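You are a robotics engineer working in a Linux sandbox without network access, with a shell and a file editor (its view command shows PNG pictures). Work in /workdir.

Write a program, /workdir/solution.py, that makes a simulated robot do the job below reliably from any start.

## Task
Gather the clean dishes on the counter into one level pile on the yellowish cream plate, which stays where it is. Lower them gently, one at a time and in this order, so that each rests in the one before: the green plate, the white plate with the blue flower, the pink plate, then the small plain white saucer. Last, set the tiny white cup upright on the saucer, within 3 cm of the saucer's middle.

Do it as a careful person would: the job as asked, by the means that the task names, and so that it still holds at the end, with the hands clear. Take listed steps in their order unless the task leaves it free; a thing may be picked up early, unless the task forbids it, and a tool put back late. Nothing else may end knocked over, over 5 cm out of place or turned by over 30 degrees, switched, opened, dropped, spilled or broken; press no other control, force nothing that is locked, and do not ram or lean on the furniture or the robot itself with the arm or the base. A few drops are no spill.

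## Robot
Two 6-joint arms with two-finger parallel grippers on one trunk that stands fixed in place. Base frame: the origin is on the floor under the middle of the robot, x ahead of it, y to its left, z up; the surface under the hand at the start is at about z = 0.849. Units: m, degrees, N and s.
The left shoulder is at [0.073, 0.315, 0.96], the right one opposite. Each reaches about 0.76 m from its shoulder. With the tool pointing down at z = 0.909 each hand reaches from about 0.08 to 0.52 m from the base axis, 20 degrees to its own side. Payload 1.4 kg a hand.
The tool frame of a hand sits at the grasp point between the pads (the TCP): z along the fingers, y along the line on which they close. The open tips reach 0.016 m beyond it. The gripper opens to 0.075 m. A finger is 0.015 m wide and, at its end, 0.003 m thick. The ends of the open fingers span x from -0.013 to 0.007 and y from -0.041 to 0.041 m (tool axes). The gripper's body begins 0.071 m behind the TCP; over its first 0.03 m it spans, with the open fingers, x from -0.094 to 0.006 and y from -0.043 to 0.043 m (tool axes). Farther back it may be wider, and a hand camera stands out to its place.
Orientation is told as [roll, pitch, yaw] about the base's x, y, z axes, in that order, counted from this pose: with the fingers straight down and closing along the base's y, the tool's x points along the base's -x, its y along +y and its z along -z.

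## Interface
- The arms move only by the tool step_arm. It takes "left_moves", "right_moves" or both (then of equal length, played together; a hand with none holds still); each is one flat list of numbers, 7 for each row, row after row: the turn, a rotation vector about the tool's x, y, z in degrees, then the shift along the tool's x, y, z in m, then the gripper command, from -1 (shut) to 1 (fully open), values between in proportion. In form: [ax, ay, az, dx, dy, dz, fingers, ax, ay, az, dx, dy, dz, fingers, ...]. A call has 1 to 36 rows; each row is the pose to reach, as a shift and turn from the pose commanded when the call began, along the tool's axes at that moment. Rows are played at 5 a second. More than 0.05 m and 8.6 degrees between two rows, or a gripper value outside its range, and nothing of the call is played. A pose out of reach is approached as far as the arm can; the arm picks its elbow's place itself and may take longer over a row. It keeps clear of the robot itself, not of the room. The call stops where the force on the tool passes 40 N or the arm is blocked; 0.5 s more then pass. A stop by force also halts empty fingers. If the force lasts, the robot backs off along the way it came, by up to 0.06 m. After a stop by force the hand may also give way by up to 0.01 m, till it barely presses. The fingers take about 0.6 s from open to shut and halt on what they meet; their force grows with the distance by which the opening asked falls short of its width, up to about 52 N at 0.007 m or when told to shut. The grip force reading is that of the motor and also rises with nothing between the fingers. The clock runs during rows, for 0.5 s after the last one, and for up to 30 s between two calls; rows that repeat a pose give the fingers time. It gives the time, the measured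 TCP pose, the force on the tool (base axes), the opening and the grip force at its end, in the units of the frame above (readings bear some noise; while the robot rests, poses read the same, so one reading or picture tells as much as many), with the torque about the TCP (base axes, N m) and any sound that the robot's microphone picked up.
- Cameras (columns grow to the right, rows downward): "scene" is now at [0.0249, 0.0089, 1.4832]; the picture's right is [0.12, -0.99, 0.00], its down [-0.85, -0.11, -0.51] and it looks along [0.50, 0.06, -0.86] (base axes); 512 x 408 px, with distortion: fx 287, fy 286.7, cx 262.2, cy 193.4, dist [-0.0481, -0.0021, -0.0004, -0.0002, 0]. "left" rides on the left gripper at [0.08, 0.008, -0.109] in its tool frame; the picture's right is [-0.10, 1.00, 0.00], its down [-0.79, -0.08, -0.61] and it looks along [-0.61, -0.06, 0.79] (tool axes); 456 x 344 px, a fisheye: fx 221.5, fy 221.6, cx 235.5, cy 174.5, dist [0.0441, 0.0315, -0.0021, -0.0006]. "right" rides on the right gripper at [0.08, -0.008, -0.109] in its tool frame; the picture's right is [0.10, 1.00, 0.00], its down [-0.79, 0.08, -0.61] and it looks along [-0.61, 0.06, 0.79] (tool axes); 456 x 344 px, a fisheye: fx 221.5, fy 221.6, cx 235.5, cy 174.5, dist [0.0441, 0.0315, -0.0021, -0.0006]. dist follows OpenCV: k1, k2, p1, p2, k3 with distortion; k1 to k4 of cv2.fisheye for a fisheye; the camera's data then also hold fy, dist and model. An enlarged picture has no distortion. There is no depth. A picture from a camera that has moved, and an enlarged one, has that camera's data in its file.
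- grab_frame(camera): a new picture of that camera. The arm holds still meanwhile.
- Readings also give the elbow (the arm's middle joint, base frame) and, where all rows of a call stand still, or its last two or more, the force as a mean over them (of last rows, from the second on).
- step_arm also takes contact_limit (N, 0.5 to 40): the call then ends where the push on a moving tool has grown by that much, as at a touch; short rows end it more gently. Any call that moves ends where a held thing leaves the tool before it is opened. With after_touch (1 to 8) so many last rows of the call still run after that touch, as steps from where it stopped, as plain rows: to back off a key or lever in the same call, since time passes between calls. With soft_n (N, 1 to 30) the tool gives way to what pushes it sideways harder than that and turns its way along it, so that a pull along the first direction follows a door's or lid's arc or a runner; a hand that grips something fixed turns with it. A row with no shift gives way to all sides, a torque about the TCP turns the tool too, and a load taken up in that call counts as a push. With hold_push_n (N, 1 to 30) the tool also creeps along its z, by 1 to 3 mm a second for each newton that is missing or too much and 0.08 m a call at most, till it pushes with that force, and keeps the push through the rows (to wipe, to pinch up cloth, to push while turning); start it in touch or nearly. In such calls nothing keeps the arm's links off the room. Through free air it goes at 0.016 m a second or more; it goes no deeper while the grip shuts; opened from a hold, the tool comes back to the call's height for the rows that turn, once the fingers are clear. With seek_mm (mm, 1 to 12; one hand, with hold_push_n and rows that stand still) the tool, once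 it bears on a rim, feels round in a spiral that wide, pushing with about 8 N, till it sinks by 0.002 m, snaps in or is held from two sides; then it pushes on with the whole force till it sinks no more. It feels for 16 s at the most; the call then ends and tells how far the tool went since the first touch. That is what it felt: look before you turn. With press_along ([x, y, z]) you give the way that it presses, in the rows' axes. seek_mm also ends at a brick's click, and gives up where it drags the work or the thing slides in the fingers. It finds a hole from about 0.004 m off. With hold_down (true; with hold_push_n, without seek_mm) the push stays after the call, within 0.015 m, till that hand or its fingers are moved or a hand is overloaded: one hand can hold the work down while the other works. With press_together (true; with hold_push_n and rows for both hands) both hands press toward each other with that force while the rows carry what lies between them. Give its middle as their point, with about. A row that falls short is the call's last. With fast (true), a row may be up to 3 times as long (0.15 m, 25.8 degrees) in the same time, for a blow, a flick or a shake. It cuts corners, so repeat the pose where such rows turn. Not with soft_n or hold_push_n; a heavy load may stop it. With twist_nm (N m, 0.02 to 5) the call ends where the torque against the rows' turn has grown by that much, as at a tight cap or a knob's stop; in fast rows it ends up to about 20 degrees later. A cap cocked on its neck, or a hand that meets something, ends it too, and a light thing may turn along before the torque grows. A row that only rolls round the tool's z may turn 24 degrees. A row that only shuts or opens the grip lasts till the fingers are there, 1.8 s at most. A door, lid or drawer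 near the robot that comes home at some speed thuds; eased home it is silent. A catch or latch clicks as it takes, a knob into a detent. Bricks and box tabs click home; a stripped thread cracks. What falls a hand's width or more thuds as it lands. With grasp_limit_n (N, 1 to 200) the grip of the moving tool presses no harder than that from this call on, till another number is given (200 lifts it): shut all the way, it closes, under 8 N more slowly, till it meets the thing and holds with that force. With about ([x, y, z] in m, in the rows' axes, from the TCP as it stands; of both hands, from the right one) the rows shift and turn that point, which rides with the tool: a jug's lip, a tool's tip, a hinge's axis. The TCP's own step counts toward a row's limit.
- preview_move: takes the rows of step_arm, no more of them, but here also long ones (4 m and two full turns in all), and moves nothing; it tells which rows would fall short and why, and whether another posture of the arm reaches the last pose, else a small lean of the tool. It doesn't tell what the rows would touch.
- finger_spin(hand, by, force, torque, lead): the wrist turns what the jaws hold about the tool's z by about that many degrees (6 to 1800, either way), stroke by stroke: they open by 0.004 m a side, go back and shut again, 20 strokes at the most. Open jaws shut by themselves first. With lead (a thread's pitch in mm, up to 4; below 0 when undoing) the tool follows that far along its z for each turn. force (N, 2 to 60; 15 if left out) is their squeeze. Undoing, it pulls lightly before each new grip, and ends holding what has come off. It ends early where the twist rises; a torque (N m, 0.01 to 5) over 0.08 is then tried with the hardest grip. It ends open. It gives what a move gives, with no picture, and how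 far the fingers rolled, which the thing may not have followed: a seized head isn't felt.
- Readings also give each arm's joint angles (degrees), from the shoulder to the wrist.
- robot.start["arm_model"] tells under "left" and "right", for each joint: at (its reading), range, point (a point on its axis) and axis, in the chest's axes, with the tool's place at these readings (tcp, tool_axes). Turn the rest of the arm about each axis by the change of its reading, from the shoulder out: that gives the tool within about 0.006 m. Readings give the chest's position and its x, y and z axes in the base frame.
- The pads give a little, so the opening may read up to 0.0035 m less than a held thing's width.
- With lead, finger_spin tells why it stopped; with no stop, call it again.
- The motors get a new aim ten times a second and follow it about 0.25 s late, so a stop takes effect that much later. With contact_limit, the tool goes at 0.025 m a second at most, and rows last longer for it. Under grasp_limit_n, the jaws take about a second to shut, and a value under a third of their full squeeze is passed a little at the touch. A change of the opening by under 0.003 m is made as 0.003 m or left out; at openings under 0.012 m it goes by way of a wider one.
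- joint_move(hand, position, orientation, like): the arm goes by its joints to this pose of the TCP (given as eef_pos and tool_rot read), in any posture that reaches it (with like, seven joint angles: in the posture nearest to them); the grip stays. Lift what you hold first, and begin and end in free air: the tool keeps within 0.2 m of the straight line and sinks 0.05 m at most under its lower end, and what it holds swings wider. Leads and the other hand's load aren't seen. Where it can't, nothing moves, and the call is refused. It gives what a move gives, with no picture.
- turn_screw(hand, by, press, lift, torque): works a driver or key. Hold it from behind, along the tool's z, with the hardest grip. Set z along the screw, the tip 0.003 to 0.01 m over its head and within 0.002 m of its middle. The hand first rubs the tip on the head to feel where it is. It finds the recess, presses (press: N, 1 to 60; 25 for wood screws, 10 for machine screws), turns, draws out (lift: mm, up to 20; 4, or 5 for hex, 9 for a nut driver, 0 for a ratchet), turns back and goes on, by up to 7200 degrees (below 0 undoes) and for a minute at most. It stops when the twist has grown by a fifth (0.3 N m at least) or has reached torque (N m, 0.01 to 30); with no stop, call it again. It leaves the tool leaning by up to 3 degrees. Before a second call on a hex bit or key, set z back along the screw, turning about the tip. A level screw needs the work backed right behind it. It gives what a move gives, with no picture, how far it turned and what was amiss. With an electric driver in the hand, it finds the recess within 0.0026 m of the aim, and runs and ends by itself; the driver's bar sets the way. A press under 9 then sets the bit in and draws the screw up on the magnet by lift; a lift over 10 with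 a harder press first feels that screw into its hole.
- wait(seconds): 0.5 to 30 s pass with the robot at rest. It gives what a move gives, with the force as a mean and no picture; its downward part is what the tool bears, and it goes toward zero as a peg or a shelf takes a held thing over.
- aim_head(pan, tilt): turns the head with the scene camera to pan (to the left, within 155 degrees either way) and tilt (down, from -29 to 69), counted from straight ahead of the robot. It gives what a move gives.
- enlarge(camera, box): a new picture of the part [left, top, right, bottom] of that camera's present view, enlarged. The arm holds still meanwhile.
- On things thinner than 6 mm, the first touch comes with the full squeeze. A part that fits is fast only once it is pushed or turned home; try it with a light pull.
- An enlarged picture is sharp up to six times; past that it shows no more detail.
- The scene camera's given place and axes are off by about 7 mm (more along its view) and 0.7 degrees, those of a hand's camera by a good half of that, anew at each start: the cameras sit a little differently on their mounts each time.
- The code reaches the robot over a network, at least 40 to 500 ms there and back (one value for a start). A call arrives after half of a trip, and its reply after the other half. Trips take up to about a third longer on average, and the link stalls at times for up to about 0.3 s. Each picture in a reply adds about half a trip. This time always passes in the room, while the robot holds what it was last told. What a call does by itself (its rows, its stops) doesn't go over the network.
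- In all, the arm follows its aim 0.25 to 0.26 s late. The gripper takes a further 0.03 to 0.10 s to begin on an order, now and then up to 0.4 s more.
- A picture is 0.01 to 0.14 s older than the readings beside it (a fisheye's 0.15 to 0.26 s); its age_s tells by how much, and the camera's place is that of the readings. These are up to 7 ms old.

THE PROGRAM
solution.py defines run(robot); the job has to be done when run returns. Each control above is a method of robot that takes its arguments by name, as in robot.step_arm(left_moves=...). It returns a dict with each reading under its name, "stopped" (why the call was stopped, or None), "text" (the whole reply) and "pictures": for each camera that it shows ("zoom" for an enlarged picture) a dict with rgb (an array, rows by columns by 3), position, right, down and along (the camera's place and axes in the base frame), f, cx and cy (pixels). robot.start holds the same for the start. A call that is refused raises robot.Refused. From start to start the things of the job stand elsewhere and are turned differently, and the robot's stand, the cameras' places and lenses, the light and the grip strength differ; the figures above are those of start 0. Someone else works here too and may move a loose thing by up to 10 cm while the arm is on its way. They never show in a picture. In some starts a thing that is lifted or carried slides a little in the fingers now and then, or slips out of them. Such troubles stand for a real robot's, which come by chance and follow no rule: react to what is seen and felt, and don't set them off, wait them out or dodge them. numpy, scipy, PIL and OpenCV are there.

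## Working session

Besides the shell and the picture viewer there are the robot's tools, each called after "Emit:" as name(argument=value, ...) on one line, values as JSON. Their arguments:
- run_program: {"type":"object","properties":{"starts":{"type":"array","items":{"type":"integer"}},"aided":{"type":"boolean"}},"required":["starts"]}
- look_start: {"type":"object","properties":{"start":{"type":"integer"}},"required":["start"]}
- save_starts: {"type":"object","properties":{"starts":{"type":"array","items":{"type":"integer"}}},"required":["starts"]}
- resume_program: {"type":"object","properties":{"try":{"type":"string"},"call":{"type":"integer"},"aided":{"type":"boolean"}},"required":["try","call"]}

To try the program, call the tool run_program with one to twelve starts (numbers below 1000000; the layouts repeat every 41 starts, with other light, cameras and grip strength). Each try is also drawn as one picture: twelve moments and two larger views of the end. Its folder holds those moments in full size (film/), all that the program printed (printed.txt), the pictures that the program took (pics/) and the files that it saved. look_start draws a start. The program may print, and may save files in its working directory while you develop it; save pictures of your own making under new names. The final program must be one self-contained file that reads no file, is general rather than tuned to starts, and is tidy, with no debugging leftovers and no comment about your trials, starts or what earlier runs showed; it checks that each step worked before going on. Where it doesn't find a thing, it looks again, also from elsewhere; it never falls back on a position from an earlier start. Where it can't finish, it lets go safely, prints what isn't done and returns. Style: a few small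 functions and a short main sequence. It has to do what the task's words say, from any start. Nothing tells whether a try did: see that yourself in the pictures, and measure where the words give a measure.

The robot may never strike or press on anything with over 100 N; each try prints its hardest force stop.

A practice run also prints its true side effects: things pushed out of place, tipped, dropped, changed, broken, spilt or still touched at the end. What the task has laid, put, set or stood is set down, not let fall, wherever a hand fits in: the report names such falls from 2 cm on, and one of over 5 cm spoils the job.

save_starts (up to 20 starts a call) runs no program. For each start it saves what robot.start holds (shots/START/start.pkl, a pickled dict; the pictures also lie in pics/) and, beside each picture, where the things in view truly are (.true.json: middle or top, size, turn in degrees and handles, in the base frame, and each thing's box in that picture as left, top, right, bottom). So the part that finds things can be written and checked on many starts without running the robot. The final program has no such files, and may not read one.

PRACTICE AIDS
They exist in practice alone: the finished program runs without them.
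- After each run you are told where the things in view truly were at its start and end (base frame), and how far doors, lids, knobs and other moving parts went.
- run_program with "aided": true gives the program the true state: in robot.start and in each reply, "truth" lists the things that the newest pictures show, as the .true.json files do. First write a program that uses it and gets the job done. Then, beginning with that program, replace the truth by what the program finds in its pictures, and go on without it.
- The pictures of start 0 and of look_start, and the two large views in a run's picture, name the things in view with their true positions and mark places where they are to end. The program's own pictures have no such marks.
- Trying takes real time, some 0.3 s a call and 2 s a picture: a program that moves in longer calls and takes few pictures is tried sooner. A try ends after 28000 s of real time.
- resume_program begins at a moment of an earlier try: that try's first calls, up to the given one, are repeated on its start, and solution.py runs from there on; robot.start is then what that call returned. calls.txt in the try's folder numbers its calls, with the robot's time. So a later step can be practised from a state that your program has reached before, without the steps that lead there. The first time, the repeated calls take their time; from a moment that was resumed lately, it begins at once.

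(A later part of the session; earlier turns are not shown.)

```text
truly, at the end (base frame, m): melamine plate middle [0.39, 0.151, 0.866], turned -146.0 degrees; melamine plate middle [0.392, 0.151, 0.861], turned 76.0 degrees; melamine plate middle [0.392, 0.15, 0.871], turned 49.0 degrees; melamine plate middle [0.392, 0.148, 0.877], turned 102.0 degrees; lime saucer middle [0.394, 0.146, 0.882], turned -52.0 degrees; custard cup middle [0.394, 0.149, 0.885], turned 0.0 degrees; water jug middle [0.461, -0.764, 0.934], turned 140.0 degrees; hot water pot switch middle [0.605, -0.542, 0.879], turned to -10.0 degrees (shut -10.0, open 10.0); hot water pot middle [0.68, -0.56, 0.974], turned -90.0 degrees
truly, parts that move: hot water pot switch turns from -10 (shut) to 10 (open) degrees: -10 at the start, -10 to -10 on the way, -10 at the end
                                                                                                                                                                                                                                                                                                                                                                                                                                                                                                                                                                                                                                                                                                                                                                                                                                                                                                                                                                                                                                                                                                                                                                                                                                                                                                                                                                                                                                                                                                                                                                                            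                                                                                                                                                                                                                                                                                                                                                                                                                                                                                                                                                                                                                                                                                                                                                                                                                                                                                                                                  
SUMMARY Done: the dishes are piled and the cup stands on the saucer.

start 32: the program ran to its end; ended at 354 s after 278 calls; force stops 0; side effects: none; picture: runs/018_start32/film.png
truly, at the start (base frame, m): melamine plate middle [0.404, 0.462, 0.861], turned -33.0 degrees; melamine plate middle [0.538, 0.161, 0.861], turned 5.0 degrees; melamine plate middle [0.431, -0.078, 0.861], turned 91.0 degrees; melamine plate middle [0.574, -0.32, 0.861], turned -167.0 degrees; lime saucer middle [0.686, 0.38, 0.861], turned 178.0 degrees; custard cup middle [0.638, 0.004, 0.861], turned 30.0 degrees; hot water pot switch middle [0.605, -0.542, 0.879], turned to -10.0 degrees (shut -10.0, open 10.0); hot water pot middle [0.68, -0.56, 0.974], turned -90.0 degrees
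truly, at the end (base frame, m): melamine plate middle [0.539, 0.158, 0.866], turned -31.0 degrees; melamine plate middle [0.538, 0.161, 0.861], turned 5.0 degrees; melamine plate middle [0.54, 0.157, 0.871], turned 118.0 degrees; melamine plate middle [0.54, 0.158, 0.876], turned -124.0 degrees; lime saucer middle [0.544, 0.156, 0.881], turned 159.0 degrees; custard cup middle [0.547, 0.159, 0.885], turned 20.0 degrees; water jug middle [0.461, -0.764, 0.934], turned 140.0 degrees; hot water pot switch middle [0.605, -0.542, 0.879], turned to -10.0 degrees (shut -10.0, open 10.0); hot water pot middle [0.68, -0.56, 0.974], turned -90.0 degrees
truly, parts that move: hot water pot switch turns from -10 (shut) to 10 (open) degrees: -10 at the start, -10 to -10 on the way, -10 at the end; hot water pot lid turns from 0 (shut) to 80 (open) degrees: -0 at the start, -0 to -0 on the way, -0 at the end; hot water pump plate slides from 0 (shut) to 22 (open) mm: -0 at the start, -0 to -0 on the way, -0 at the end
                                                                                                                                                                                                                                                                                                                                                                                                                                                                                                                                                                                                                                                                                                                                                                                                                                                                                                                                                                                                                                                                                                                                                                                                                                                                                                                                                                                                                               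                                                                                                                                                                                                                                                                                                                                                                                                                                                                                                                                                                                                                                                                                                                                                                                                                                                                                                                                                                                                                                                                                               
SUMMARY Done: the dishes are piled and the cup stands on the saucer.

start 33: the program ran to its end; ended at 248 s after 283 calls; force stops 0; side effects: none; picture: runs/018_start33/film.png
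truly, at the start (base frame, m): melamine plate middle [0.556, 0.351, 0.861], turned -88.0 degrees; melamine plate middle [0.443, 0.074, 0.861], turned 174.0 degrees; melamine plate middle [0.492, -0.166, 0.861], turned 94.0 degrees; melamine plate middle [0.424, -0.499, 0.861], turned -7.0 degrees; lime saucer middle [0.682, 0.126, 0.861], turned -141.0 degrees; custard cup middle [0.767, -0.051, 0.861], turned 104.0 degrees; hot water pot switch middle [0.605, -0.642, 0.879], turned to -10.0 degrees (shut -10.0, open 10.0); drainer cover middle [0.589, 0.828, 1.071], turned to -0.0 degrees (shut 0.0, open 112.0)
truly, at the end (base frame, m): melamine plate middle [0.442, 0.075, 0.866], turned -128.0 degrees; melamine plate middle [0.444, 0.074, 0.861], turned 175.0 degrees; melamine plate middle [0.443, 0.076, 0.871], turned 96.0 degrees; melamine plate middle [0.443, 0.078, 0.877], turned 35.0 degrees; lime saucer middle [0.446, 0.076, 0.882], turned -145.0 degrees; custard cup middle [0.445, 0.076, 0.885], turned 128.0 degrees; hot water pot switch middle [0.605, -0.642, 0.879], turned to -10.0 degrees (shut -10.0, open 10.0); water jug middle [0.461, -0.864, 0.934], turned 140.0 degrees; drainer cover middle [0.589, 0.828, 1.071], turned to -0.0 degrees (shut 0.0, open 112.0)
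truly, parts that move: hot water pot switch turns from -10 (shut) to 10 (open) degrees: -10 at the start, -10 to -10 on the way, -10 at the end; drainer cover turns from 0 (shut) to 112 (open) degrees: -0 at the start, -0 to -0 on the way, -0 at the end; hot water pot lid turns from 0 (shut) to 80 (open) degrees: -0 at the start, -0 to -0 on the way, -0 at the end; hot water pump plate slides from 0 (shut) to 22 (open) mm: -0 at the start, -0 to -0 on the way, -0 at the end
                                                                                                                                                                                                                                                                                                                                                                                                                                                                                                                                                                                                                                                                                                                                                                                                                                                                                                                                                                                                                                                                                                                                                                                                                                                                                                                                                                                                                                                                                                                                                                                                                                                                                                                                                                                                                                                                                                                                                                                                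                                                                                                                                                                                                                                                                                                                                                                                                                                                                                                                              
SUMMARY Done: the dishes are piled and the cup stands on the saucer.

start 34: the program ran to its end; ended at 274 s after 273 calls; force stops 0; side effects: none; picture: runs/018_start34/film.png
truly, at the start (base frame, m): melamine plate middle [0.489, 0.581, 0.861], turned -97.0 degrees; melamine plate middle [0.459, 0.316, 0.861], turned -93.0 degrees; melamine plate middle [0.538, 0.091, 0.861], turned -3.0 degrees; melamine plate middle [0.404, -0.149, 0.861], turned -90.0 degrees; lime saucer middle [0.756, 0.432, 0.861], turned -144.0 degrees; custard cup middle [0.745, 0.163, 0.861], turned 152.0 degrees; hot water pot switch middle [0.605, -0.342, 0.879], turned to -10.0 degrees (shut -10.0, open 10.0); water jug middle [0.461, -0.564, 0.934], turned 140.0 degrees; hot water pot middle [0.68, -0.36, 0.974], turned -90.0 degrees; hot water pot lid middle [0.709, -0.36, 1.115], turned to -0.0 degrees (shut 0.0, open 80.0); hot water pump plate middle [0.71, -0.36, 1.148], slid to -0.0 (shut 0.0, open 0.022)
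truly, at the end (base frame, m): melamine plate middle [0.456, 0.32, 0.866], turned -99.0 degrees; melamine plate middle [0.458, 0.317, 0.861], turned -93.0 degrees; melamine plate middle [0.453, 0.318, 0.871], turned -23.0 degrees; melamine plate middle [0.454, 0.314, 0.877], turned -81.0 degrees; lime saucer middle [0.454, 0.313, 0.882], turned 175.0 degrees; custard cup middle [0.456, 0.316, 0.885], turned 155.0 degrees; water jug middle [0.461, -0.564, 0.934], turned 140.0 degrees; mango piece middle [0.444, -0.734, 0.865], turned -90.0 degrees; mango piece middle [0.476, -0.734, 0.865], turned -76.0 degrees; mango piece middle [0.444, -0.766, 0.865], turned -83.0 degrees; mango dish middle [0.46, -0.75, 0.862], turned -90.0 degrees; mango piece middle [0.476, -0.766, 0.865], turned -69.0 degrees; blender dial middle [0.582, -0.72, 0.909], turned to 0.0 degrees (shut 0.0, open 120.0); hot water pot switch middle [0.605, -0.342, 0.879], turned to -10.0 degrees (shut -10.0, open 10.0)
truly, parts that move: hot water pot switch turns from -10 (shut) to 10 (open) degrees: -10 at the start, -10 to -10 on the way, -10 at the end; hot water pot lid turns from 0 (shut) to 80 (open) degrees: -0 at the start, -0 to -0 on the way, -0 at the end; hot water pump plate slides from 0 (shut) to 22 (open) mm: -0 at the start, -0 to -0 on the way, -0 at the end; blender dial turns from 0 (shut) to 120 (open) degrees: 0 at the start, 0 to 0 on the way, 0 at the end; pot cupboard left door turns from 0 (shut) to 105 (open) degrees: 0 at the start, 0 to 0 on the way, 0 at the end
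                                                                                                                                                                                                                                                                                                                                                                                                                                                                                                                                                                                                                                                                                                                                                                                                                                                                                                                                                                                                                                                                                                                                                                                                                                                                                                                                                                                                                                                                                                                                                                                                                                                                                                                                                                                                                                                                                                                                                                                                                                                                                                                                                                                                                                                                                                                                                                                                                                                                                                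                              
SUMMARY Done: the dishes are piled and the cup stands on the saucer.

start 35: the program ran to its end; ended at 374 s after 280 calls; force stops 0; side effects: none; picture: runs/018_start35/film.png
truly, at the start (base frame, m): melamine plate middle [0.486, 0.473, 0.861], turned -95.0 degrees; melamine plate middle [0.51, 0.2, 0.861], turned 0.0 degrees; melamine plate middle [0.575, -0.033, 0.861], turned 90.0 degrees; melamine plate middle [0.451, -0.261, 0.861], turned 171.0 degrees; lime saucer middle [0.717, 0.34, 0.861], turned 19.0 degrees; custard cup middle [0.659, 0.196, 0.861], turned -175.0 degrees; hot water pot switch middle [0.655, -0.492, 0.879], turned to -10.0 degrees (shut -10.0, open 10.0)
truly, at the end (base frame, m): melamine plate middle [0.511, 0.198, 0.866], turned -109.0 degrees; melamine plate middle [0.51, 0.2, 0.861], turned 0.0 degrees; melamine plate middle [0.511, 0.196, 0.871], turned 110.0 degrees; melamine plate middle [0.51, 0.196, 0.876], turned -177.0 degrees; lime saucer middle [0.514, 0.196, 0.881], turned 15.0 degrees; custard cup middle [0.513, 0.193, 0.884], turned -132.0 degrees; water jug middle [0.511, -0.714, 0.934], turned 140.0 degrees; hot water pot switch middle [0.655, -0.492, 0.879], turned to -10.0 degrees (shut -10.0, open 10.0); mango piece middle [0.494, -0.884, 0.865], turned -90.0 degrees
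truly, parts that move: hot water pot switch turns from -10 (shut) to 10 (open) degrees: -10 at the start, -10 to -10 on the way, -10 at the end; narrow cupboard door turns from 0 (shut) to 105 (open) degrees: 0 at the start, 0 to 0 on the way, 0 at the end; pot cupboard left door turns from 0 (shut) to 105 (open) degrees: 0 at the start, 0 to 0 on the way, 0 at the end
                                                                                                                                                                                                                                                                                                                                                                                                                                                                                                                                                                                                                                                                                                                                                                                                                                                                                                                                                                                                                                                                                                                                                                                                                                                                                                                                                                                                                                                                                                                                                                                                                                                                                                                                                                                                                                                                                                                                                                                                                                                                                                           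                                                                                                                                                                                                                                                                                                                                                                                                                   
SUMMARY Done: the dishes are piled and the cup stands on the saucer.

start 36: the program ran to its end; ended at 226 s after 278 calls; force stops 0; side effects: none; picture: runs/018_start36/film.png
truly, at the start (base frame, m): melamine plate middle [0.455, 0.397, 0.861], turned 112.0 degrees; melamine plate middle [0.414, 0.101, 0.861], turned -163.0 degrees; melamine plate middle [0.508, -0.187, 0.861], turned -163.0 degrees; melamine plate middle [0.417, -0.464, 0.861], turned 104.0 degrees; lime saucer middle [0.679, 0.167, 0.861], turned -179.0 degrees; custard cup middle [0.641, 0.007, 0.861], turned -123.0 degrees; hot water pot switch middle [0.605, -0.642, 0.879], turned to -10.0 degrees (shut -10.0, open 10.0); drainer cover middle [0.589, 0.828, 1.071], turned to -0.0 degrees (shut 0.0, open 112.0)
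truly, at the end (base frame, m): melamine plate middle [0.411, 0.102, 0.866], turned 80.0 degrees; melamine plate middle [0.414, 0.101, 0.861], turned -163.0 degrees; melamine plate middle [0.41, 0.102, 0.871], turned -107.0 degrees; melamine plate middle [0.408, 0.101, 0.876], turned 144.0 degrees; lime saucer middle [0.411, 0.101, 0.881], turned 155.0 degrees; custard cup middle [0.414, 0.101, 0.884], turned -138.0 degrees; hot water pot switch middle [0.605, -0.642, 0.879], turned to -10.0 degrees (shut -10.0, open 10.0); water jug middle [0.461, -0.864, 0.934], turned 140.0 degrees; drainer cover middle [0.589, 0.828, 1.071], turned to -0.0 degrees (shut 0.0, open 112.0)
truly, parts that move: hot water pot switch turns from -10 (shut) to 10 (open) degrees: -10 at the start, -10 to -10 on the way, -10 at the end; drainer cover turns from 0 (shut) to 112 (open) degrees: -0 at the start, -0 to -0 on the way, -0 at the end; hot water pot lid turns from 0 (shut) to 80 (open) degrees: -0 at the start, -0 to -0 on the way, -0 at the end; hot water pump plate slides from 0 (shut) to 22 (open) mm: -0 at the start, -0 to -0 on the way, -0 at the end
                                                                                                                                                                                                                                                                                                                                                                                                                                                                                                                                                                                                                                                                                                                                                                                                                                                                                                                                                                                                                                                                                                                                                                                                                                                                                  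                                                                                                                                                                                                                                                                                                                                                                                                                                                                                                                                                                                                                                                                                                                                                                                                                                                                                                                                                                                                                                                                                                                                                                                                                                            
SUMMARY Done: the dishes are piled and the cup stands on the saucer.

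start 38: the program ran to its end; ended at 383 s after 292 calls; force stops 0; side effects: none; picture: runs/018_start38/film.png
truly, at the start (base frame, m): melamine plate middle [0.435, 0.378, 0.861], turned -94.0 degrees; melamine plate middle [0.418, 0.13, 0.861], turned -166.0 degrees; melamine plate middle [0.502, -0.111, 0.861], turned 178.0 degrees; melamine plate middle [0.489, -0.325, 0.861], turned 176.0 degrees; lime saucer middle [0.667, 0.175, 0.861], turned 110.0 degrees; custard cup middle [0.712, 0.014, 0.861], turned -103.0 degrees; hot water pot switch middle [0.605, -0.542, 0.879], turned to -10.0 degrees (shut -10.0, open 10.0)
truly, at the end (base frame, m): melamine plate middle [0.422, 0.13, 0.866], turned -92.0 degrees; melamine plate middle [0.42, 0.131, 0.861], turned -165.0 degrees; melamine plate middle [0.422, 0.131, 0.871], turned -134.0 degrees; melamine plate middle [0.418, 0.134, 0.876], turned -156.0 degrees; lime saucer middle [0.419, 0.134, 0.881], turned 82.0 degrees; custard cup middle [0.422, 0.132, 0.885], turned -104.0 degrees; water jug middle [0.461, -0.764, 0.934], turned 140.0 degrees; hot water pot switch middle [0.605, -0.542, 0.879], turned to -10.0 degrees (shut -10.0, open 10.0)
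truly, parts that move: hot water pot switch turns from -10 (shut) to 10 (open) degrees: -10 at the start, -10 to -10 on the way, -10 at the end; hot water pot lid turns from 0 (shut) to 80 (open) degrees: -0 at the start, -0 to -0 on the way, -0 at the end; hot water pump plate slides from 0 (shut) to 22 (open) mm: -0 at the start, -0 to -0 on the way, -0 at the end
                                                                                                                                                                                                                                                                                                                                                                                                                                                                                                                                                                                                                                                                                                                                                                                                                                                                                                                                                                                                                                                                                                                                                                                                                                                                                                                                                                                                                                                                                                                                                                                                                                                                                                                                                                                                                                                                                                                                                                                                                                                                                                              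                                                                                                                                                                                                                                                                                                                                                                         
SUMMARY slide pink plate  [call 176, t 223] || Done: the dishes are piled and the cup stands on the saucer.
```

```bash
cd /workdir && cat build.sh && wc -l src/*.py && ls runs | tail -20
```

```text
#!/bin/bash
cd /workdir
if [ "$1" = final ]; then cat src/[a-e]_*.py > solution.py; else cat src/[a-e]_*.py src/z_debug.py > solution.py; fi
python3 -m py_compile solution.py
  106 src/a_head.py
  240 src/b_vision.py
  137 src/c_arm.py
  155 src/d_plan.py
  226 src/e_main.py
   18 src/x_cup.py
   29 src/x_exp.py
   36 src/x_fric.py
   15 src/x_rake.py
  118 src/z_debug.py
 1080 total
016_start60
016_start68
016_start8
017_start43
017_start58
017_start60
017_start71
017_start8
018_start24
018_start25
018_start26
018_start28
018_start29
018_start31
018_start32
018_start33
018_start34
018_start35
018_start36
018_start38
```

```bash
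cd /workdir && cat src/a_head.py src/b_vision.py
```

```text
"""Pile the dishes on the cream plate, then set the cup on the saucer.

Every dish is pinched by its rim, with one finger under it and one over it. Dishes are
measured by fitting a circle to the rim: in the hand camera to pick them up, and in the
scene camera to lower them onto the pile and to check how they have come to rest.
"""
from contextlib import suppress
from dataclasses import dataclass, field, replace
from itertools import product

import cv2
import numpy as np
from scipy.ndimage import gaussian_filter, map_coordinates, maximum_filter, uniform_filter1d
from scipy.spatial.transform import Rotation

COUNTER = 0.849
UP = np.array([0.0, 0.0, 1.0])
NAMES = ("cream plate", "green plate", "white plate", "pink plate", "saucer", "cup")


@dataclass(frozen=True)
class Shape:
    radius: float   # of the rim, inside its coloured line
    height: float   # of the rim over the foot
    wall: float     # slope of the wall, degrees
    bite: float     # how far the fingertips go down the wall
    opening: float  # of the fingers on the way in
    pitches: tuple  # of the fingers under the horizontal when picking, best first
    glide: float    # steepest slope of their way in, degrees
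    lowest: float   # height of the lower fingertip over the foot at its end
    lean: float     # of the dish away from the hand when it is let go, degrees
    seat: float     # height of its rim over the rim below at that moment


PLATE = Shape(0.0970, 0.0225, 23, 0.021, 0.030, (27,), 16, 0.009, 6, 0.014)
SAUCER = Shape(0.0725, 0.0245, 30, 0.020, 0.030, (33, 29, 25, 22), 20, 0.009, 5, 0.010)
PILED_SAUCER = replace(SAUCER, bite=0.014, pitches=(42,), glide=42)
CUP = Shape(0.0241, 0.0230, 57, 0.013, 0.026, (55, 48, 42, 36, 31, 27, 24, 21), 55, 0.004, 0, 0.003)


class Trouble(Exception):
    """A step did not work out."""


class OutOfReach(Trouble):
    """The fingers can't get to a dish."""


def unit(v):
    return v / np.linalg.norm(v, axis=-1, keepdims=True)


def flat(v):
    return v * [1, 1, 0]


def heading(degrees):
    return np.array([np.cos(np.radians(degrees)), np.sin(np.radians(degrees)), 0.0])


def bearing(v):
    return np.degrees(np.arctan2(v[1], v[0]))


def swing(a, b):
    """The shortest rotation that takes direction a to direction b."""
    return Rotation.align_vectors([b], [a])[0].as_matrix()


@dataclass
class Rim:
    """A dish's rim as a circle in space."""
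    centre: np.ndarray
    normal: np.ndarray
    radius: float

    def points(self, count=96):
        turn = np.linspace(0, 2 * np.pi, count, endpoint=False)
        circle = np.c_[np.cos(turn), np.sin(turn), 0 * turn]
        return self.centre + self.radius * circle @ swing(UP, self.normal).T

    def plus(self, shift):
        return Rim(self.centre + shift, self.normal, self.radius)

    def nudged(self, step):
        """Shifted by step[:3] and leaned by step[3:] toward x and y."""
        lean = swing(UP, self.normal) @ [step[3], step[4], 0]
        return Rim(self.centre + step[:3], unit(self.normal + lean), self.radius)

    def tilt(self):
        return np.degrees(np.arccos(np.clip(self.normal[2], -1, 1)))


def apart(a, b):
    """The distance between two rims' middles, seen from above."""
    return np.linalg.norm(flat(a.centre - b.centre))


@dataclass
class Dish:
    name: str
    shape: Shape
    rim: Rim
    tint: np.ndarray
    tried: list = field(default_factory=list)


# ---------------------------------------------------------------- seeing

class View:
    """A picture with its camera model, corrected by a shift along its axes and a turn."""

    def __init__(self, picture, mount=np.zeros(3), turn=np.eye(3)):
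        self.data = picture
        self.axes = np.array([picture["right"], picture["down"], picture["along"]]) @ turn.T
        self.position = picture["position"] + mount @ self.axes
        self.colour = gaussian_filter(np.log(picture["rgb"] + 10.0), (0.8, 0.8, 0))
        self.size = np.array(self.colour.shape[1::-1])

    def project(self, points):
        d = self.data
        x, y, z = np.moveaxis((points - self.position) @ self.axes.T, -1, 0)
        k = d.get("dist", np.zeros(4))
        if d.get("model") == "fisheye":
            off_axis = np.hypot(x, y) + 1e-9
            angle = np.arctan2(off_axis, z)
            scale = angle * np.polyval([*k[3::-1], 1], angle ** 2) / off_axis
        else:
            scale = np.polyval([k[1], k[0], 1], np.minimum((x * x + y * y) / z ** 2, 3)) / z
        return np.stack([d["f"] * x * scale + d["cx"], d.get("fy", d["f"]) * y * scale + d["cy"]], -1)

    def colour_at(self, pixels):
        where = [pixels[..., 1], pixels[..., 0]]
        return np.stack([map_coordinates(self.colour[..., k], where, order=1, mode="nearest")
                         for k in range(3)], -1)

    def outline(self, rim):
        """A rim's pixels, their outward normals, and the pixels to a metre there."""
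        pixels = self.project(rim.points())
        normals = unit((np.roll(pixels, -1, 0) - np.roll(pixels, 1, 0))[:, ::-1] * [1, -1])
        normals *= np.sign(np.sum((pixels - pixels.mean(0)) * normals))
        return pixels, normals, self.data["f"] / np.linalg.norm(rim.centre - self.position)

    def tint(self, rim):
        """The colour of a dish's wall, as red over green and blue over green in log units."""
        wall = Rim(rim.centre - 0.004 * rim.normal, rim.normal, 0.88 * rim.radius)
        colour = self.colour_at(self.project(wall.points()))
        return np.median(colour[:, [0, 2]] - colour[:, [1]], 0)


def rim_edges(view, pixels, normals, span):
    """Per normal, the offset of the first change of colour from the inside out, or NaN."""
    offsets = np.arange(-span, span, 0.25)
    line = pixels[:, None] + offsets[:, None] * normals[:, None]
    side = 1.5 * normals[:, None, ::-1] * [1, -1]
    colour = sum(view.colour_at(line + k * side) for k in (-1, 0, 1)) / 3
    change = np.pad(np.abs(colour[:, :-8] - colour[:, 8:]).max(-1), ((0, 0), (4, 4)))
    least = np.maximum(0.07, 0.2 * change.max(1))[:, None]
    peaks = (change == maximum_filter(change, (1, 9))) & (change > least)
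    return np.where(peaks.any(1), offsets[peaks.argmax(1)], np.nan)


def consensus(slopes, offsets, tolerance):
    """The smallest linear step that explains the most offsets, and the share that it explains."""
    def solve(rows):
        across = np.swapaxes(slopes[rows], -1, -2)
        return np.linalg.solve(across @ slopes[rows] + 0.3 * np.eye(5), across @ offsets[rows][..., None])[..., 0]

    def misses(steps):
        return np.nan_to_num(np.abs(steps @ slopes.T - offsets) / tolerance, nan=9)

    steps = solve(np.random.default_rng(0).choice(np.flatnonzero(np.isfinite(offsets)), (1000, 5)))
    step = steps[(np.minimum(misses(steps), 1).sum(1) + 0.5 * (steps ** 2).sum(1)).argmin()]
    for _ in range(3):
        step = solve(np.flatnonzero(misses(step) < 1))
    return step, np.mean(misses(step) < 1)


def fit_rim(view, rim, slack):
    """Fit a rim that lies within about slack of the guess; also tells what share of it is seen."""
    spread = np.array([slack, slack, slack, 0.1, 0.1])
    for span in np.geomspace(max(1.5 * slack * view.outline(rim)[2], 6), 3, 5):
        pixels, normals, _ = view.outline(rim)
        offsets = rim_edges(view, pixels, normals, span)
        if np.isfinite(offsets).mean() < 0.2:
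            return rim, 0.0
        slopes = np.stack([np.sum((view.project(rim.nudged(s).points()) - pixels) * normals, 1)
                           for s in np.diag(spread / 100)], 1) * 100
        step, seen = consensus(slopes, offsets, max(1.2, span / 10))
        rim = rim.nudged(step * spread)
        if seen < 0.2:
            break
    return rim, seen


def find_rim(view, guess, reach, tint, least):
    """The best-seen rim (of this tint) within about reach of the guess, or None if too little is seen."""
    slack = min(reach, 0.003 + 0.08 * guess.radius)
    steps = 1.5 * slack * np.arange(-int(reach / slack / 1.5), int(reach / slack / 1.5) + 1)
    across = swing(UP, unit(guess.centre - view.position))
    best, most = None, least
    for shift in sorted(product(steps, steps, [0]), key=np.linalg.norm):
        rim, seen = fit_rim(view, guess.plus(across @ shift), slack)
        # A flat view fits as well to the rim's mirror image, which would be seen from below.
        back = unit(view.position - rim.centre)
        rim.normal = rim.normal - 2 * min(rim.normal @ back, 0) * back
        likely = (np.linalg.norm(rim.centre - guess.centre) < reach + 0.03
                  and rim.normal @ guess.normal > 0.85 and rim.normal @ back > 0.08)
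        if likely and seen > most and (tint is None or np.linalg.norm(view.tint(rim) - tint) < 0.07):
            best, most = rim, seen
        if most > 0.7:
            break
    return best


def unmoved(then, now, rim):
    """Whether a partly hidden rim is where it was: an eighth of it looks the same in both views."""
    pixels, normals, scale = now.outline(rim)
    line = pixels[:, None] + np.linspace(-0.006, 0.006, 25)[:, None] * scale * normals[:, None]
    profiles = [view.colour_at(line).mean(-1) for view in (then, now)]
    a, b = (unit(profile - profile.mean(1, keepdims=True) + 1e-6) for profile in profiles)
    return uniform_filter1d(np.sum(a * b, 1), len(pixels) // 8, mode="wrap").max() > 0.75


def bright_discs(view, shape):
    """The likeliest places on the counter for a dish of this shape, best first."""
    cell = 0.003
    xs, ys = np.arange(0.15, 1.05, cell), np.arange(-0.9, 0.9, cell)
    grid = np.stack(np.meshgrid(xs, ys, [COUNTER + shape.height], indexing="ij"), -1)[:, :, 0]
    blue = view.colour_at(view.project(grid))[..., 2].astype(np.float32)

    def shifted(offset):
        move = np.float32([[1, 0, -offset[1] / cell], [0, 1, -offset[0] / cell]])
        return cv2.warpAffine(blue, move, blue.shape[::-1], borderMode=cv2.BORDER_REPLICATE)

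    ways = [heading(a) for a in range(0, 360, 10)]
    inner, outer = shape.radius - 0.007, shape.radius + (0.016 if shape is CUP else 0.009)
    contrast = np.tanh([(shifted(inner * w) - shifted(outer * w)) / 0.3 for w in ways]).clip(0)
    score = gaussian_filter(contrast.mean(0) - 0.3 * contrast.std(0), 1)
    score *= (np.abs(grid[..., 0] - 0.62) < 0.33) & (np.abs(grid[..., 1]) < 0.76)
    peaks = np.argwhere((score == maximum_filter(score, 21)) & (score > 0.2))
    return [Rim(grid[i, j], UP, shape.radius) for i, j in peaks[np.argsort(-score[tuple(peaks.T)])][:8]]


FINGER_OUTLINE = np.array([[0.006, 0.050, -0.023], [0.0055, 0.0455, -0.0105], [0.0055, 0.040, 0.016],
                           [0.005, 0.0375, 0.015], [-0.0047, 0.0375, 0.0153], [-0.017, 0.0375, 0.002]])


def mount_error(shots):
    """How far a hand camera sits off its nominal place, from (view, pose) shots of open fingers."""
    pieces = zip(FINGER_OUTLINE, FINGER_OUTLINE[1:], (4, 8, 1, 3, 7))
    edge = np.concatenate([np.linspace(*piece, endpoint=False) for piece in pieces] + [FINGER_OUTLINE[-1:]])

    def contrast(shifts, view, pose):
        edges = pose.tcp + np.stack([edge, edge * [1, -1, 1]]) @ pose.axes.T
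        normals = unit(np.diff(view.project(edges), axis=1)[..., ::-1] * [1, -1])
        pixels = view.project((edges[:, 1:] + edges[:, :-1]) / 2 - (shifts @ view.axes)[:, None, None])
        change = np.linalg.norm(view.colour_at(pixels + normals) - view.colour_at(pixels - normals), axis=-1)
        return np.sqrt(change.clip(0, 1)).mean((1, 2))

    best = np.zeros(3)
    for steps in (np.linspace(-0.012, 0.012, 25), np.linspace(-0.0015, 0.0015, 11)):
        shifts = best + np.array(list(product(steps, repeat=3)))
        best = shifts[sum(contrast(shifts, *shot) for shot in shots).argmax()]
    return best


class Camera:
    def __init__(self, robot, name):
        self.robot, self.name = robot, name
        self.mount, self.turn, self.view = np.zeros(3), np.eye(3), None

    def look(self):
        self.view = View(self.robot.grab_frame(camera=self.name)["pictures"][self.name], self.mount, self.turn)
        return self.view

    def close_up(self, rim, margin):
        """A view of the rim and its surroundings, enlarged if they are small in the last picture."""
        pixels = self.view.project(Rim(rim.centre, rim.normal, rim.radius + margin).points())
        low, high = np.maximum(pixels.min(0), 0), np.minimum(pixels.max(0), self.view.size - 1)
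        if max(high - low) > 200 or min(high - low) < 8:
            return self.view
        reply = self.robot.enlarge(camera=self.name, box=[int(v) for v in (*low, *high)])
        return View(reply["pictures"]["zoom"], self.mount, self.turn)

    def find(self, guess, reach, tint=None, least=0.5):
        return find_rim(self.close_up(guess, reach + 0.012), guess, reach, tint, least)


class Scene(Camera):
    """The camera on the head."""

    def __init__(self, robot):
        super().__init__(robot, "scene")
        self.ahead = self.aim = tuple(robot.start["head pan, tilt"])

    def glances(self):
        """Fresh views: ahead first, then with the head turned to either side."""
        pan, tilt = self.ahead
        for aim in (self.ahead, (pan + 20, 52), (pan - 20, 52)):
            if aim != self.aim:
                self.aim = aim
                self.robot.aim_head(pan=aim[0], tilt=aim[1])
                self.robot.wait(seconds=0.5)
            yield self.look()

    def survey(self):
        """All dishes in the order of the pile, told apart by size and colour."""
        found = {PLATE: [], SAUCER: [], CUP: []}
        wanted = {PLATE: 4, SAUCER: 1, CUP: 1}
        for view in self.glances():
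            for shape, dishes in found.items():
                for guess in bright_discs(view, shape):
                    others = [dish.rim for dish in sum(found.values(), [])]
                    if len(dishes) < wanted[shape] and all(apart(guess, rim) > rim.radius for rim in others):
                        rim = self.find(guess, 0.012, least=0.65)
                        if rim and rim.tilt() < 10:
                            dishes.append(Dish("", shape, rim, view.tint(rim)))
            if sum(map(len, found.values())) == len(NAMES):
                green, *pale, pink = sorted(found[PLATE], key=lambda plate: plate.tint[0])
                cream, white = sorted(pale, key=lambda plate: plate.tint[1])
                return self.calibrated([cream, green, white, pink, *found[SAUCER], *found[CUP]])
        raise Trouble("not all dishes are in sight")

    def calibrated(self, dishes):
        """Name the dishes and correct the camera so that they lie level on the counter."""
        self.turn = swing(unit(sum(dish.rim.normal for dish in dishes[:5])), UP)
        eye, along = self.view.position, self.view.axes[2]
        centres = [eye + self.turn @ (dish.rim.centre - eye) for dish in dishes]
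        sink = np.median([COUNTER + dish.shape.height - centre[2] for dish, centre in zip(dishes, centres)])
        self.mount = sink / along[2] * UP
        for dish, name, centre in zip(dishes, NAMES, centres):
            dish.name, dish.rim = name, Rim(centre + sink / along[2] * along, UP, dish.shape.radius)
        return dishes

    def locate(self, dish):
        """Find a dish anew, where it was or anywhere else; tells whether it is to be seen."""
        for view in self.glances():
            rim = self.find(dish.rim, 0.04, dish.tint)
            for guess in [] if rim else bright_discs(view, dish.shape):
                rim = rim or self.find(guess, 0.02, dish.tint, least=0.65)
            if rim:
                dish.rim = rim
                return True
        return False
```

```bash
cd /workdir && cat src/c_arm.py src/d_plan.py
```

```text
# ---------------------------------------------------------------- moving

SIDES = {"left": 1, "right": -1}
TOOL_DOWN = np.diag([-1.0, 1.0, -1.0])
JOINT_RANGE = np.array([[-148, 173], [-88, 118], [2, 175], [-88, 88], [2, 178], [-118, 118]])
UPPER_ARM, FOREARM, FOREARM_KINK, WRIST = 0.264, 0.2522, 13.76, 0.0738
WRIST_TO_TCP = np.array([0.044, 0.0, 0.1664])
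FINGERTIP, WIDE_OPEN = 0.016, 0.075


@dataclass
class Pose:
    tcp: np.ndarray
    axes: np.ndarray

    def plus(self, shift):
        return Pose(self.tcp + shift, self.axes)

    def toward(self, other, share):
        turn = Rotation.from_matrix(other.axes @ self.axes.T).as_rotvec()
        return Pose(self.tcp + share * (other.tcp - self.tcp),
                    Rotation.from_rotvec(share * turn).as_matrix() @ self.axes)


def tool_axes(way, pitch, side):
    """Fingers toward a heading, pitched down; the camera left (1), below (0) or right (-1)."""
    return Rotation.from_euler("ZYZ", [way, 90 + pitch, 90 * side], degrees=True).as_matrix()


def shoulder(hand):
    return np.array([0.06, 0.3 * SIDES[hand], 0.96])


def span(hand, rim):
    """How far a dish is from a shoulder, seen from above."""
    return np.linalg.norm(flat(rim.centre - shoulder(hand)))


def solve_arm(hand, pose):
    """The joint angles for a pose and the places of elbow and wrist, or None if out of reach."""
    wrist = pose.tcp - pose.axes @ WRIST_TO_TCP - shoulder(hand)
    out = unit(flat(wrist))
    lean, bend, roll = Rotation.from_matrix(np.array([out, np.cross(UP, out), UP]) @ pose.axes).as_euler("YXZ")
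    reach, rise = wrist @ out - 0.02 - WRIST * np.sin(lean), wrist[2] - WRIST * np.cos(lean)
    cosine = (reach ** 2 + rise ** 2 - UPPER_ARM ** 2 - FOREARM ** 2) / (2 * UPPER_ARM * FOREARM)
    if abs(cosine) > 1:
        return None
    fold = np.arccos(cosine)
    lift = np.arctan2(reach, rise) - np.arctan2(FOREARM * np.sin(fold), UPPER_ARM + FOREARM * cosine)
    links = np.array([(0.02 + UPPER_ARM * np.sin(lift)) * out + UPPER_ARM * np.cos(lift) * UP,
                      (0.02 + reach) * out + rise * UP, wrist]) + shoulder(hand)
    lift, fold, lean, bend, roll = np.degrees([lift, fold, lean, bend, roll])
    mirror, elbow = -SIDES[hand], fold + FOREARM_KINK
    angles = [mirror * bearing(out), lift, elbow, lean - lift - elbow, 90 + mirror * bend, mirror * roll]
    return np.array(angles), links


class Arm:
    def __init__(self, robot, hand):
        self.robot, self.hand = robot, hand
        self.camera, self.opening, self.side = Camera(robot, hand), WIDE_OPEN, 0
        self.read(robot.start)

    def read(self, reply):
        turn = Rotation.from_euler("xyz", reply[self.hand + "_tool_rot"], degrees=True)
        self.pose = Pose(np.array(reply[self.hand + "_eef_pos"]), turn.as_matrix() @ TOOL_DOWN)
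        self.width = reply[self.hand + "_grip_width"]

    def command(self, control, **arguments):
        try:
            reply = control(**arguments)
        except self.robot.Refused as refusal:
            raise Trouble(refusal)
        self.read(reply)
        if reply["stopped"]:
            raise Trouble(reply["stopped"])

    def holds(self):
        """Whether the fingers are shut on the wall of one dish."""
        return self.opening == 0 and 0.0007 < self.width < 0.007

    def follow(self, steps):
        """Play (pose, opening) steps, each taken as a difference from the pose that is read."""
        rows = []
        for pose, self.opening in steps:
            turn = Rotation.from_matrix(self.pose.axes.T @ pose.axes).as_rotvec(degrees=True)
            rows += [*turn, *self.pose.axes.T @ (pose.tcp - self.pose.tcp), 2 * self.opening / WIDE_OPEN - 1]
        self.command(self.robot.step_arm, **{self.hand + "_moves": [float(v) for v in rows]})

    def move(self, goal, stride=0.02):
        turn = np.degrees(Rotation.from_matrix(self.pose.axes.T @ goal.axes).magnitude())
        count = int(min(max(np.linalg.norm(goal.tcp - self.pose.tcp) / stride, turn / 5) + 1, 35))
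        self.follow([(self.pose.toward(goal, min(k / count, 1)), self.opening) for k in range(1, count + 2)])

    def settle(self, goal, stride=0.02, tries=3):
        """Move, then make up for what the soft joints lag behind."""
        self.move(goal, stride)
        for _ in range(tries - 1):
            if np.linalg.norm(goal.tcp - self.pose.tcp) > 0.0015:
                self.move(goal, stride)

    def fingers(self, opening):
        self.follow([(self.pose, opening)] * 4)

    def jump(self, goal):
        """Go through free air by the joints."""
        angles = np.insert(solve_arm(self.hand, goal)[0], 2, 0)
        turn = Rotation.from_matrix(goal.axes @ TOOL_DOWN).as_euler("xyz", degrees=True)
        self.command(self.robot.joint_move, hand=self.hand, position=goal.tcp.tolist(),
                     orientation=turn.tolist(), like=angles.tolist())

    def draw_in(self, way, side, height=0.12):
        """Fold up over the counter's front, facing this way."""
        self.side = side
        self.jump(Pose(shoulder(self.hand) + 0.32 * heading(way) + height * UP, tool_axes(way, 5, side)))

    def reach_out(self, goal, side):
        """Come down to a pose from above."""
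        self.draw_in(bearing(goal.tcp - shoulder(self.hand)), side)
        self.jump(goal.plus(0.06 * UP))
        self.move(goal)

    def park(self):
        """Rise and fold away to the side, out of the scene camera's sight."""
        if self.pose.tcp[2] < COUNTER + 0.12:
            self.move(self.pose.plus((COUNTER + 0.14 - self.pose.tcp[2]) * UP))
        if self.side:
            self.draw_in(bearing(self.pose.tcp - shoulder(self.hand)), self.side)
        self.draw_in(50 * SIDES[self.hand], 0, 0.07)

    def wake(self):
        """Leave the start pose and calibrate the hand camera on the open fingers."""
        first = View(self.robot.start["pictures"][self.hand]), self.pose
        self.park()
        self.camera.mount = mount_error([first, (self.camera.look(), self.pose)])


# ---------------------------------------------------------------- planning

@dataclass
class Pinch:
    """How a hand takes a rim: the fingers' heading and pitch, and the camera's side."""
    way: float
    pitch: float
    side: int

    def frame(self, rim):
        """Unit vectors inward, along the fingers and toward the upper finger, and the tool's axes."""
        level = swing(UP, rim.normal)
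        axes = level @ tool_axes(self.way, self.pitch, self.side)
        return level @ heading(self.way), axes[:, 2], self.side * axes[:, 1], axes

    def wall_point(self, rim, shape):
        """Where the lower fingertip meets the dish's underside."""
        inward, wall = self.frame(rim)[0], np.radians(shape.wall)
        return (rim.centre + (shape.bite * np.cos(wall) - rim.radius - 0.002) * inward
                - (shape.bite * np.sin(wall) + 0.003) * rim.normal)

    def around(self, rim, shape):
        """The open fingers astride the rim, as evenly as the room under the dish allows."""
        inward, along, upper, axes = self.frame(rim)
        wall = self.wall_point(rim, shape)
        even = shape.opening / 2 - (rim.centre - rim.radius * inward - wall) @ upper
        room = (shape.height + (wall - rim.centre) @ rim.normal - shape.lowest) / (upper @ rim.normal)
        return Pose(wall + (shape.opening / 2 - min(even, room)) * upper - FINGERTIP * along, axes)

    def before(self, rim, shape, ahead):
        """On the glide onto the rim, with the fingertips about this far from it."""
        glide = Pinch(self.way, min(self.pitch, shape.glide), self.side).frame(rim)[1]
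        return self.around(rim, shape).plus(-(shape.bite + ahead) * glide)

    def lookout(self, rim, shape):
        """From here the hand camera sees the whole dish."""
        return self.around(rim, shape).plus(0.06 * UP - (0.045 + 0.3 * rim.radius) * heading(self.way))

    def holding(self, rim, shape):
        """The shut fingers on the rim, the dish's wall lying along them."""
        held = Pinch(self.way, shape.wall, self.side)
        _, along, upper, axes = held.frame(rim)
        return Pose(held.wall_point(rim, shape) + 0.0015 * upper - FINGERTIP * along, axes)


def seat(shape, below, way):
    """Where a dish's rim is when the fingers let go of it over the rim below."""
    normal = unit(UP + np.tan(np.radians(shape.lean)) * heading(way))
    return Rim(below.centre + shape.seat * UP, normal, shape.radius)


# The lower fingertip's way out from under a rim: back and up in mm, added pitch, opening in mm.
SLIP_OUT = [(0, -4, 0, 12), (0, -4, 0, 12), (2, -6, 6, 17), (4, -6, 12, 23), (6, -6, 18, 29), (8, -5, 24, 35),
            (11, -5, 29, 40), (16, -4, 29, 40), (21, -2, 29, 40), (26, 0, 29, 40), (32, 4, 29, 40), (42, 12, 29, 40)]


def slip_out(pose):
    """Steps that steepen the lower finger, so that the dish slides off it and is not dragged along."""
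    ahead, side = unit(flat(pose.axes[:, 2])), np.sign(pose.axes[2, 1])
    tip = pose.tcp + pose.axes @ [0, -side * 0.0015, FINGERTIP]
    # A hand that reads steeper than it lies is higher than it reads, and swings forward as it steepens.
    drift = (np.degrees(np.arcsin(-pose.axes[2, 2])) - 32.5) / 30
    steps = []
    for back, up, pitch, opening in SLIP_OUT:
        axes = Rotation.from_rotvec(pitch * np.cross(UP, ahead), degrees=True).as_matrix() @ pose.axes
        place = tip + (up * UP - (back + drift * pitch) * ahead) / 1000 + axes @ [0, side * opening / 2000, -FINGERTIP]
        steps.append((Pose(place, axes), opening / 1000))
    return steps


# Points on the half-open hand's outside, from sections (z, least x, greatest x, half width) in the tool frame.
HAND = np.array([(x, y, z) for z, x0, x1, half in [
    (0.016, -0.005, 0.006, 0.018), (-0.02, -0.035, 0.006, 0.028), (-0.055, -0.07, 0.006, 0.044),
    (-0.075, -0.094, 0.006, 0.048), (-0.1, -0.094, 0.006, 0.045), (-0.14, -0.08, -0.01, 0.033),
    (-0.18, -0.09, 0.0, 0.045), (-0.11, 0.03, 0.1, 0.022)] for x in np.linspace(x0, x1, 4) for y in (-half, half)])


def ease(hand, poses, obstacles=()):
    """From 1 (ample) down to below 0: the room in the joints and to other dishes in these poses."""
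    worst = 1.0
    for pose in poses:
        solved = solve_arm(hand, pose)
        if solved is None:
            return -9.0
        angles = solved[0]
        room = min(*(angles - JOINT_RANGE[:, 0]), *(JOINT_RANGE[:, 1] - angles), 0.7 * (angles[2] - FOREARM_KINK))
        worst = min(worst, (room - 3) / 12)
        points = pose.tcp + HAND @ pose.axes.T
        for rim in obstacles:
            beside = np.linalg.norm(flat(points - rim.centre), axis=1) - rim.radius
            over = (points - rim.centre) @ rim.normal + np.clip(-0.4 * beside, 0, 0.02)
            worst = min(worst, (np.maximum(beside, 1.5 * over).min() - 0.008) / 0.025)
    return worst


def strain(hand, pose):
    """A cost for a wrist bent sideways and an arm stretched out."""
    return abs(solve_arm(hand, pose)[0][4] - 90) / 300 + 0.6 * max(np.linalg.norm(pose.tcp - shoulder(hand)), 0.4)


def hidden(hand, pose, rim, eye):
    """The share of a rim that the arm hides from the eye."""
    elbow, wrist, last = solve_arm(hand, pose)[1]
    balls = np.r_[np.linspace(elbow, wrist, 6), np.linspace(last, pose.tcp - 0.07 * pose.axes[:, 2], 4)] - eye
    sights = unit(rim.points(24) - eye)
    return np.mean(np.linalg.norm(np.cross(sights[:, None], balls), axis=-1).min(1) < 0.055)


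def takes(hand, side, dish, obstacles):
    """The pinches that can pick a dish up, as (merit, pinch, pose)."""
    for way, pitch in product(range(-120, 121, 5), dish.shape.pitches):
        pinch = Pinch(way, pitch, side)
        grip, lookout = pinch.around(dish.rim, dish.shape), pinch.lookout(dish.rim, dish.shape)
        room = ease(hand, [lookout.plus(0.06 * UP), lookout, pinch.before(dish.rim, dish.shape, 0.03),
                           grip, grip.plus(0.06 * UP)], obstacles)
        if room > 0 and dish.rim.normal @ heading(way) > -0.06:
            yield room - strain(hand, grip) - 0.025 * (dish.shape.pitches[0] - pitch), pinch, grip


def puts(hand, side, shape, below, obstacles, eye):
    """The pinches that can put a dish down on the rim below, as (merit, pinch, pose)."""
    for way in range(-120, 121, 5):
        pinch, goal = Pinch(way, shape.wall, side), seat(shape, below, way)
        grip = pinch.holding(goal, shape)
        free = grip.plus(-0.04 * grip.axes[:, 2]) if shape is CUP else slip_out(grip)[-1][0]
        room = ease(hand, [grip, grip.plus(0.05 * UP), free, free.plus(0.07 * UP)], obstacles)
        if room > 0:
            yield room - strain(hand, grip) - (shape is not CUP) * hidden(hand, grip, goal, eye), pinch, grip


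def plan(hands, dish, below, others, eye):
    """The hand and its pinches at the dish and at the pile that leave the most room; untried ones first."""
    obstacles = others if dish.shape is PILED_SAUCER else others + [below]
    options = [(a + b - abs(take.way - put.way) / 600 - 0.15 * dish.tried.count((hand, side)),
                hand, take, put, start, end)
               for hand, side in product(hands, (1, -1))
               for (a, take, start), (b, put, end) in product(takes(hand, side, dish, obstacles),
                                                              puts(hand, side, dish.shape, below, others, eye))]
    for _, hand, take, put, start, end in sorted(options, key=lambda option: -option[0]):
        if ease(hand, [start.toward(end, share).plus(0.04 * UP) for share in np.linspace(0, 1, 7)]) > 0.1:
            dish.tried.append((hand, take.side))
            return hand, take, put
    raise OutOfReach("no hand reaches it")


def flattened(hand, take, rim, shape):
    """The pinch, made as much flatter as it takes to reach this rim with the elbow still bent."""
    for pitch in shape.pitches[shape.pitches.index(take.pitch):]:
        pinch = replace(take, pitch=pitch)
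        solved = solve_arm(hand, pinch.around(rim, shape))
        if solved and solved[0][2] > 30:
            return pinch
    raise OutOfReach("it is too far off")
```

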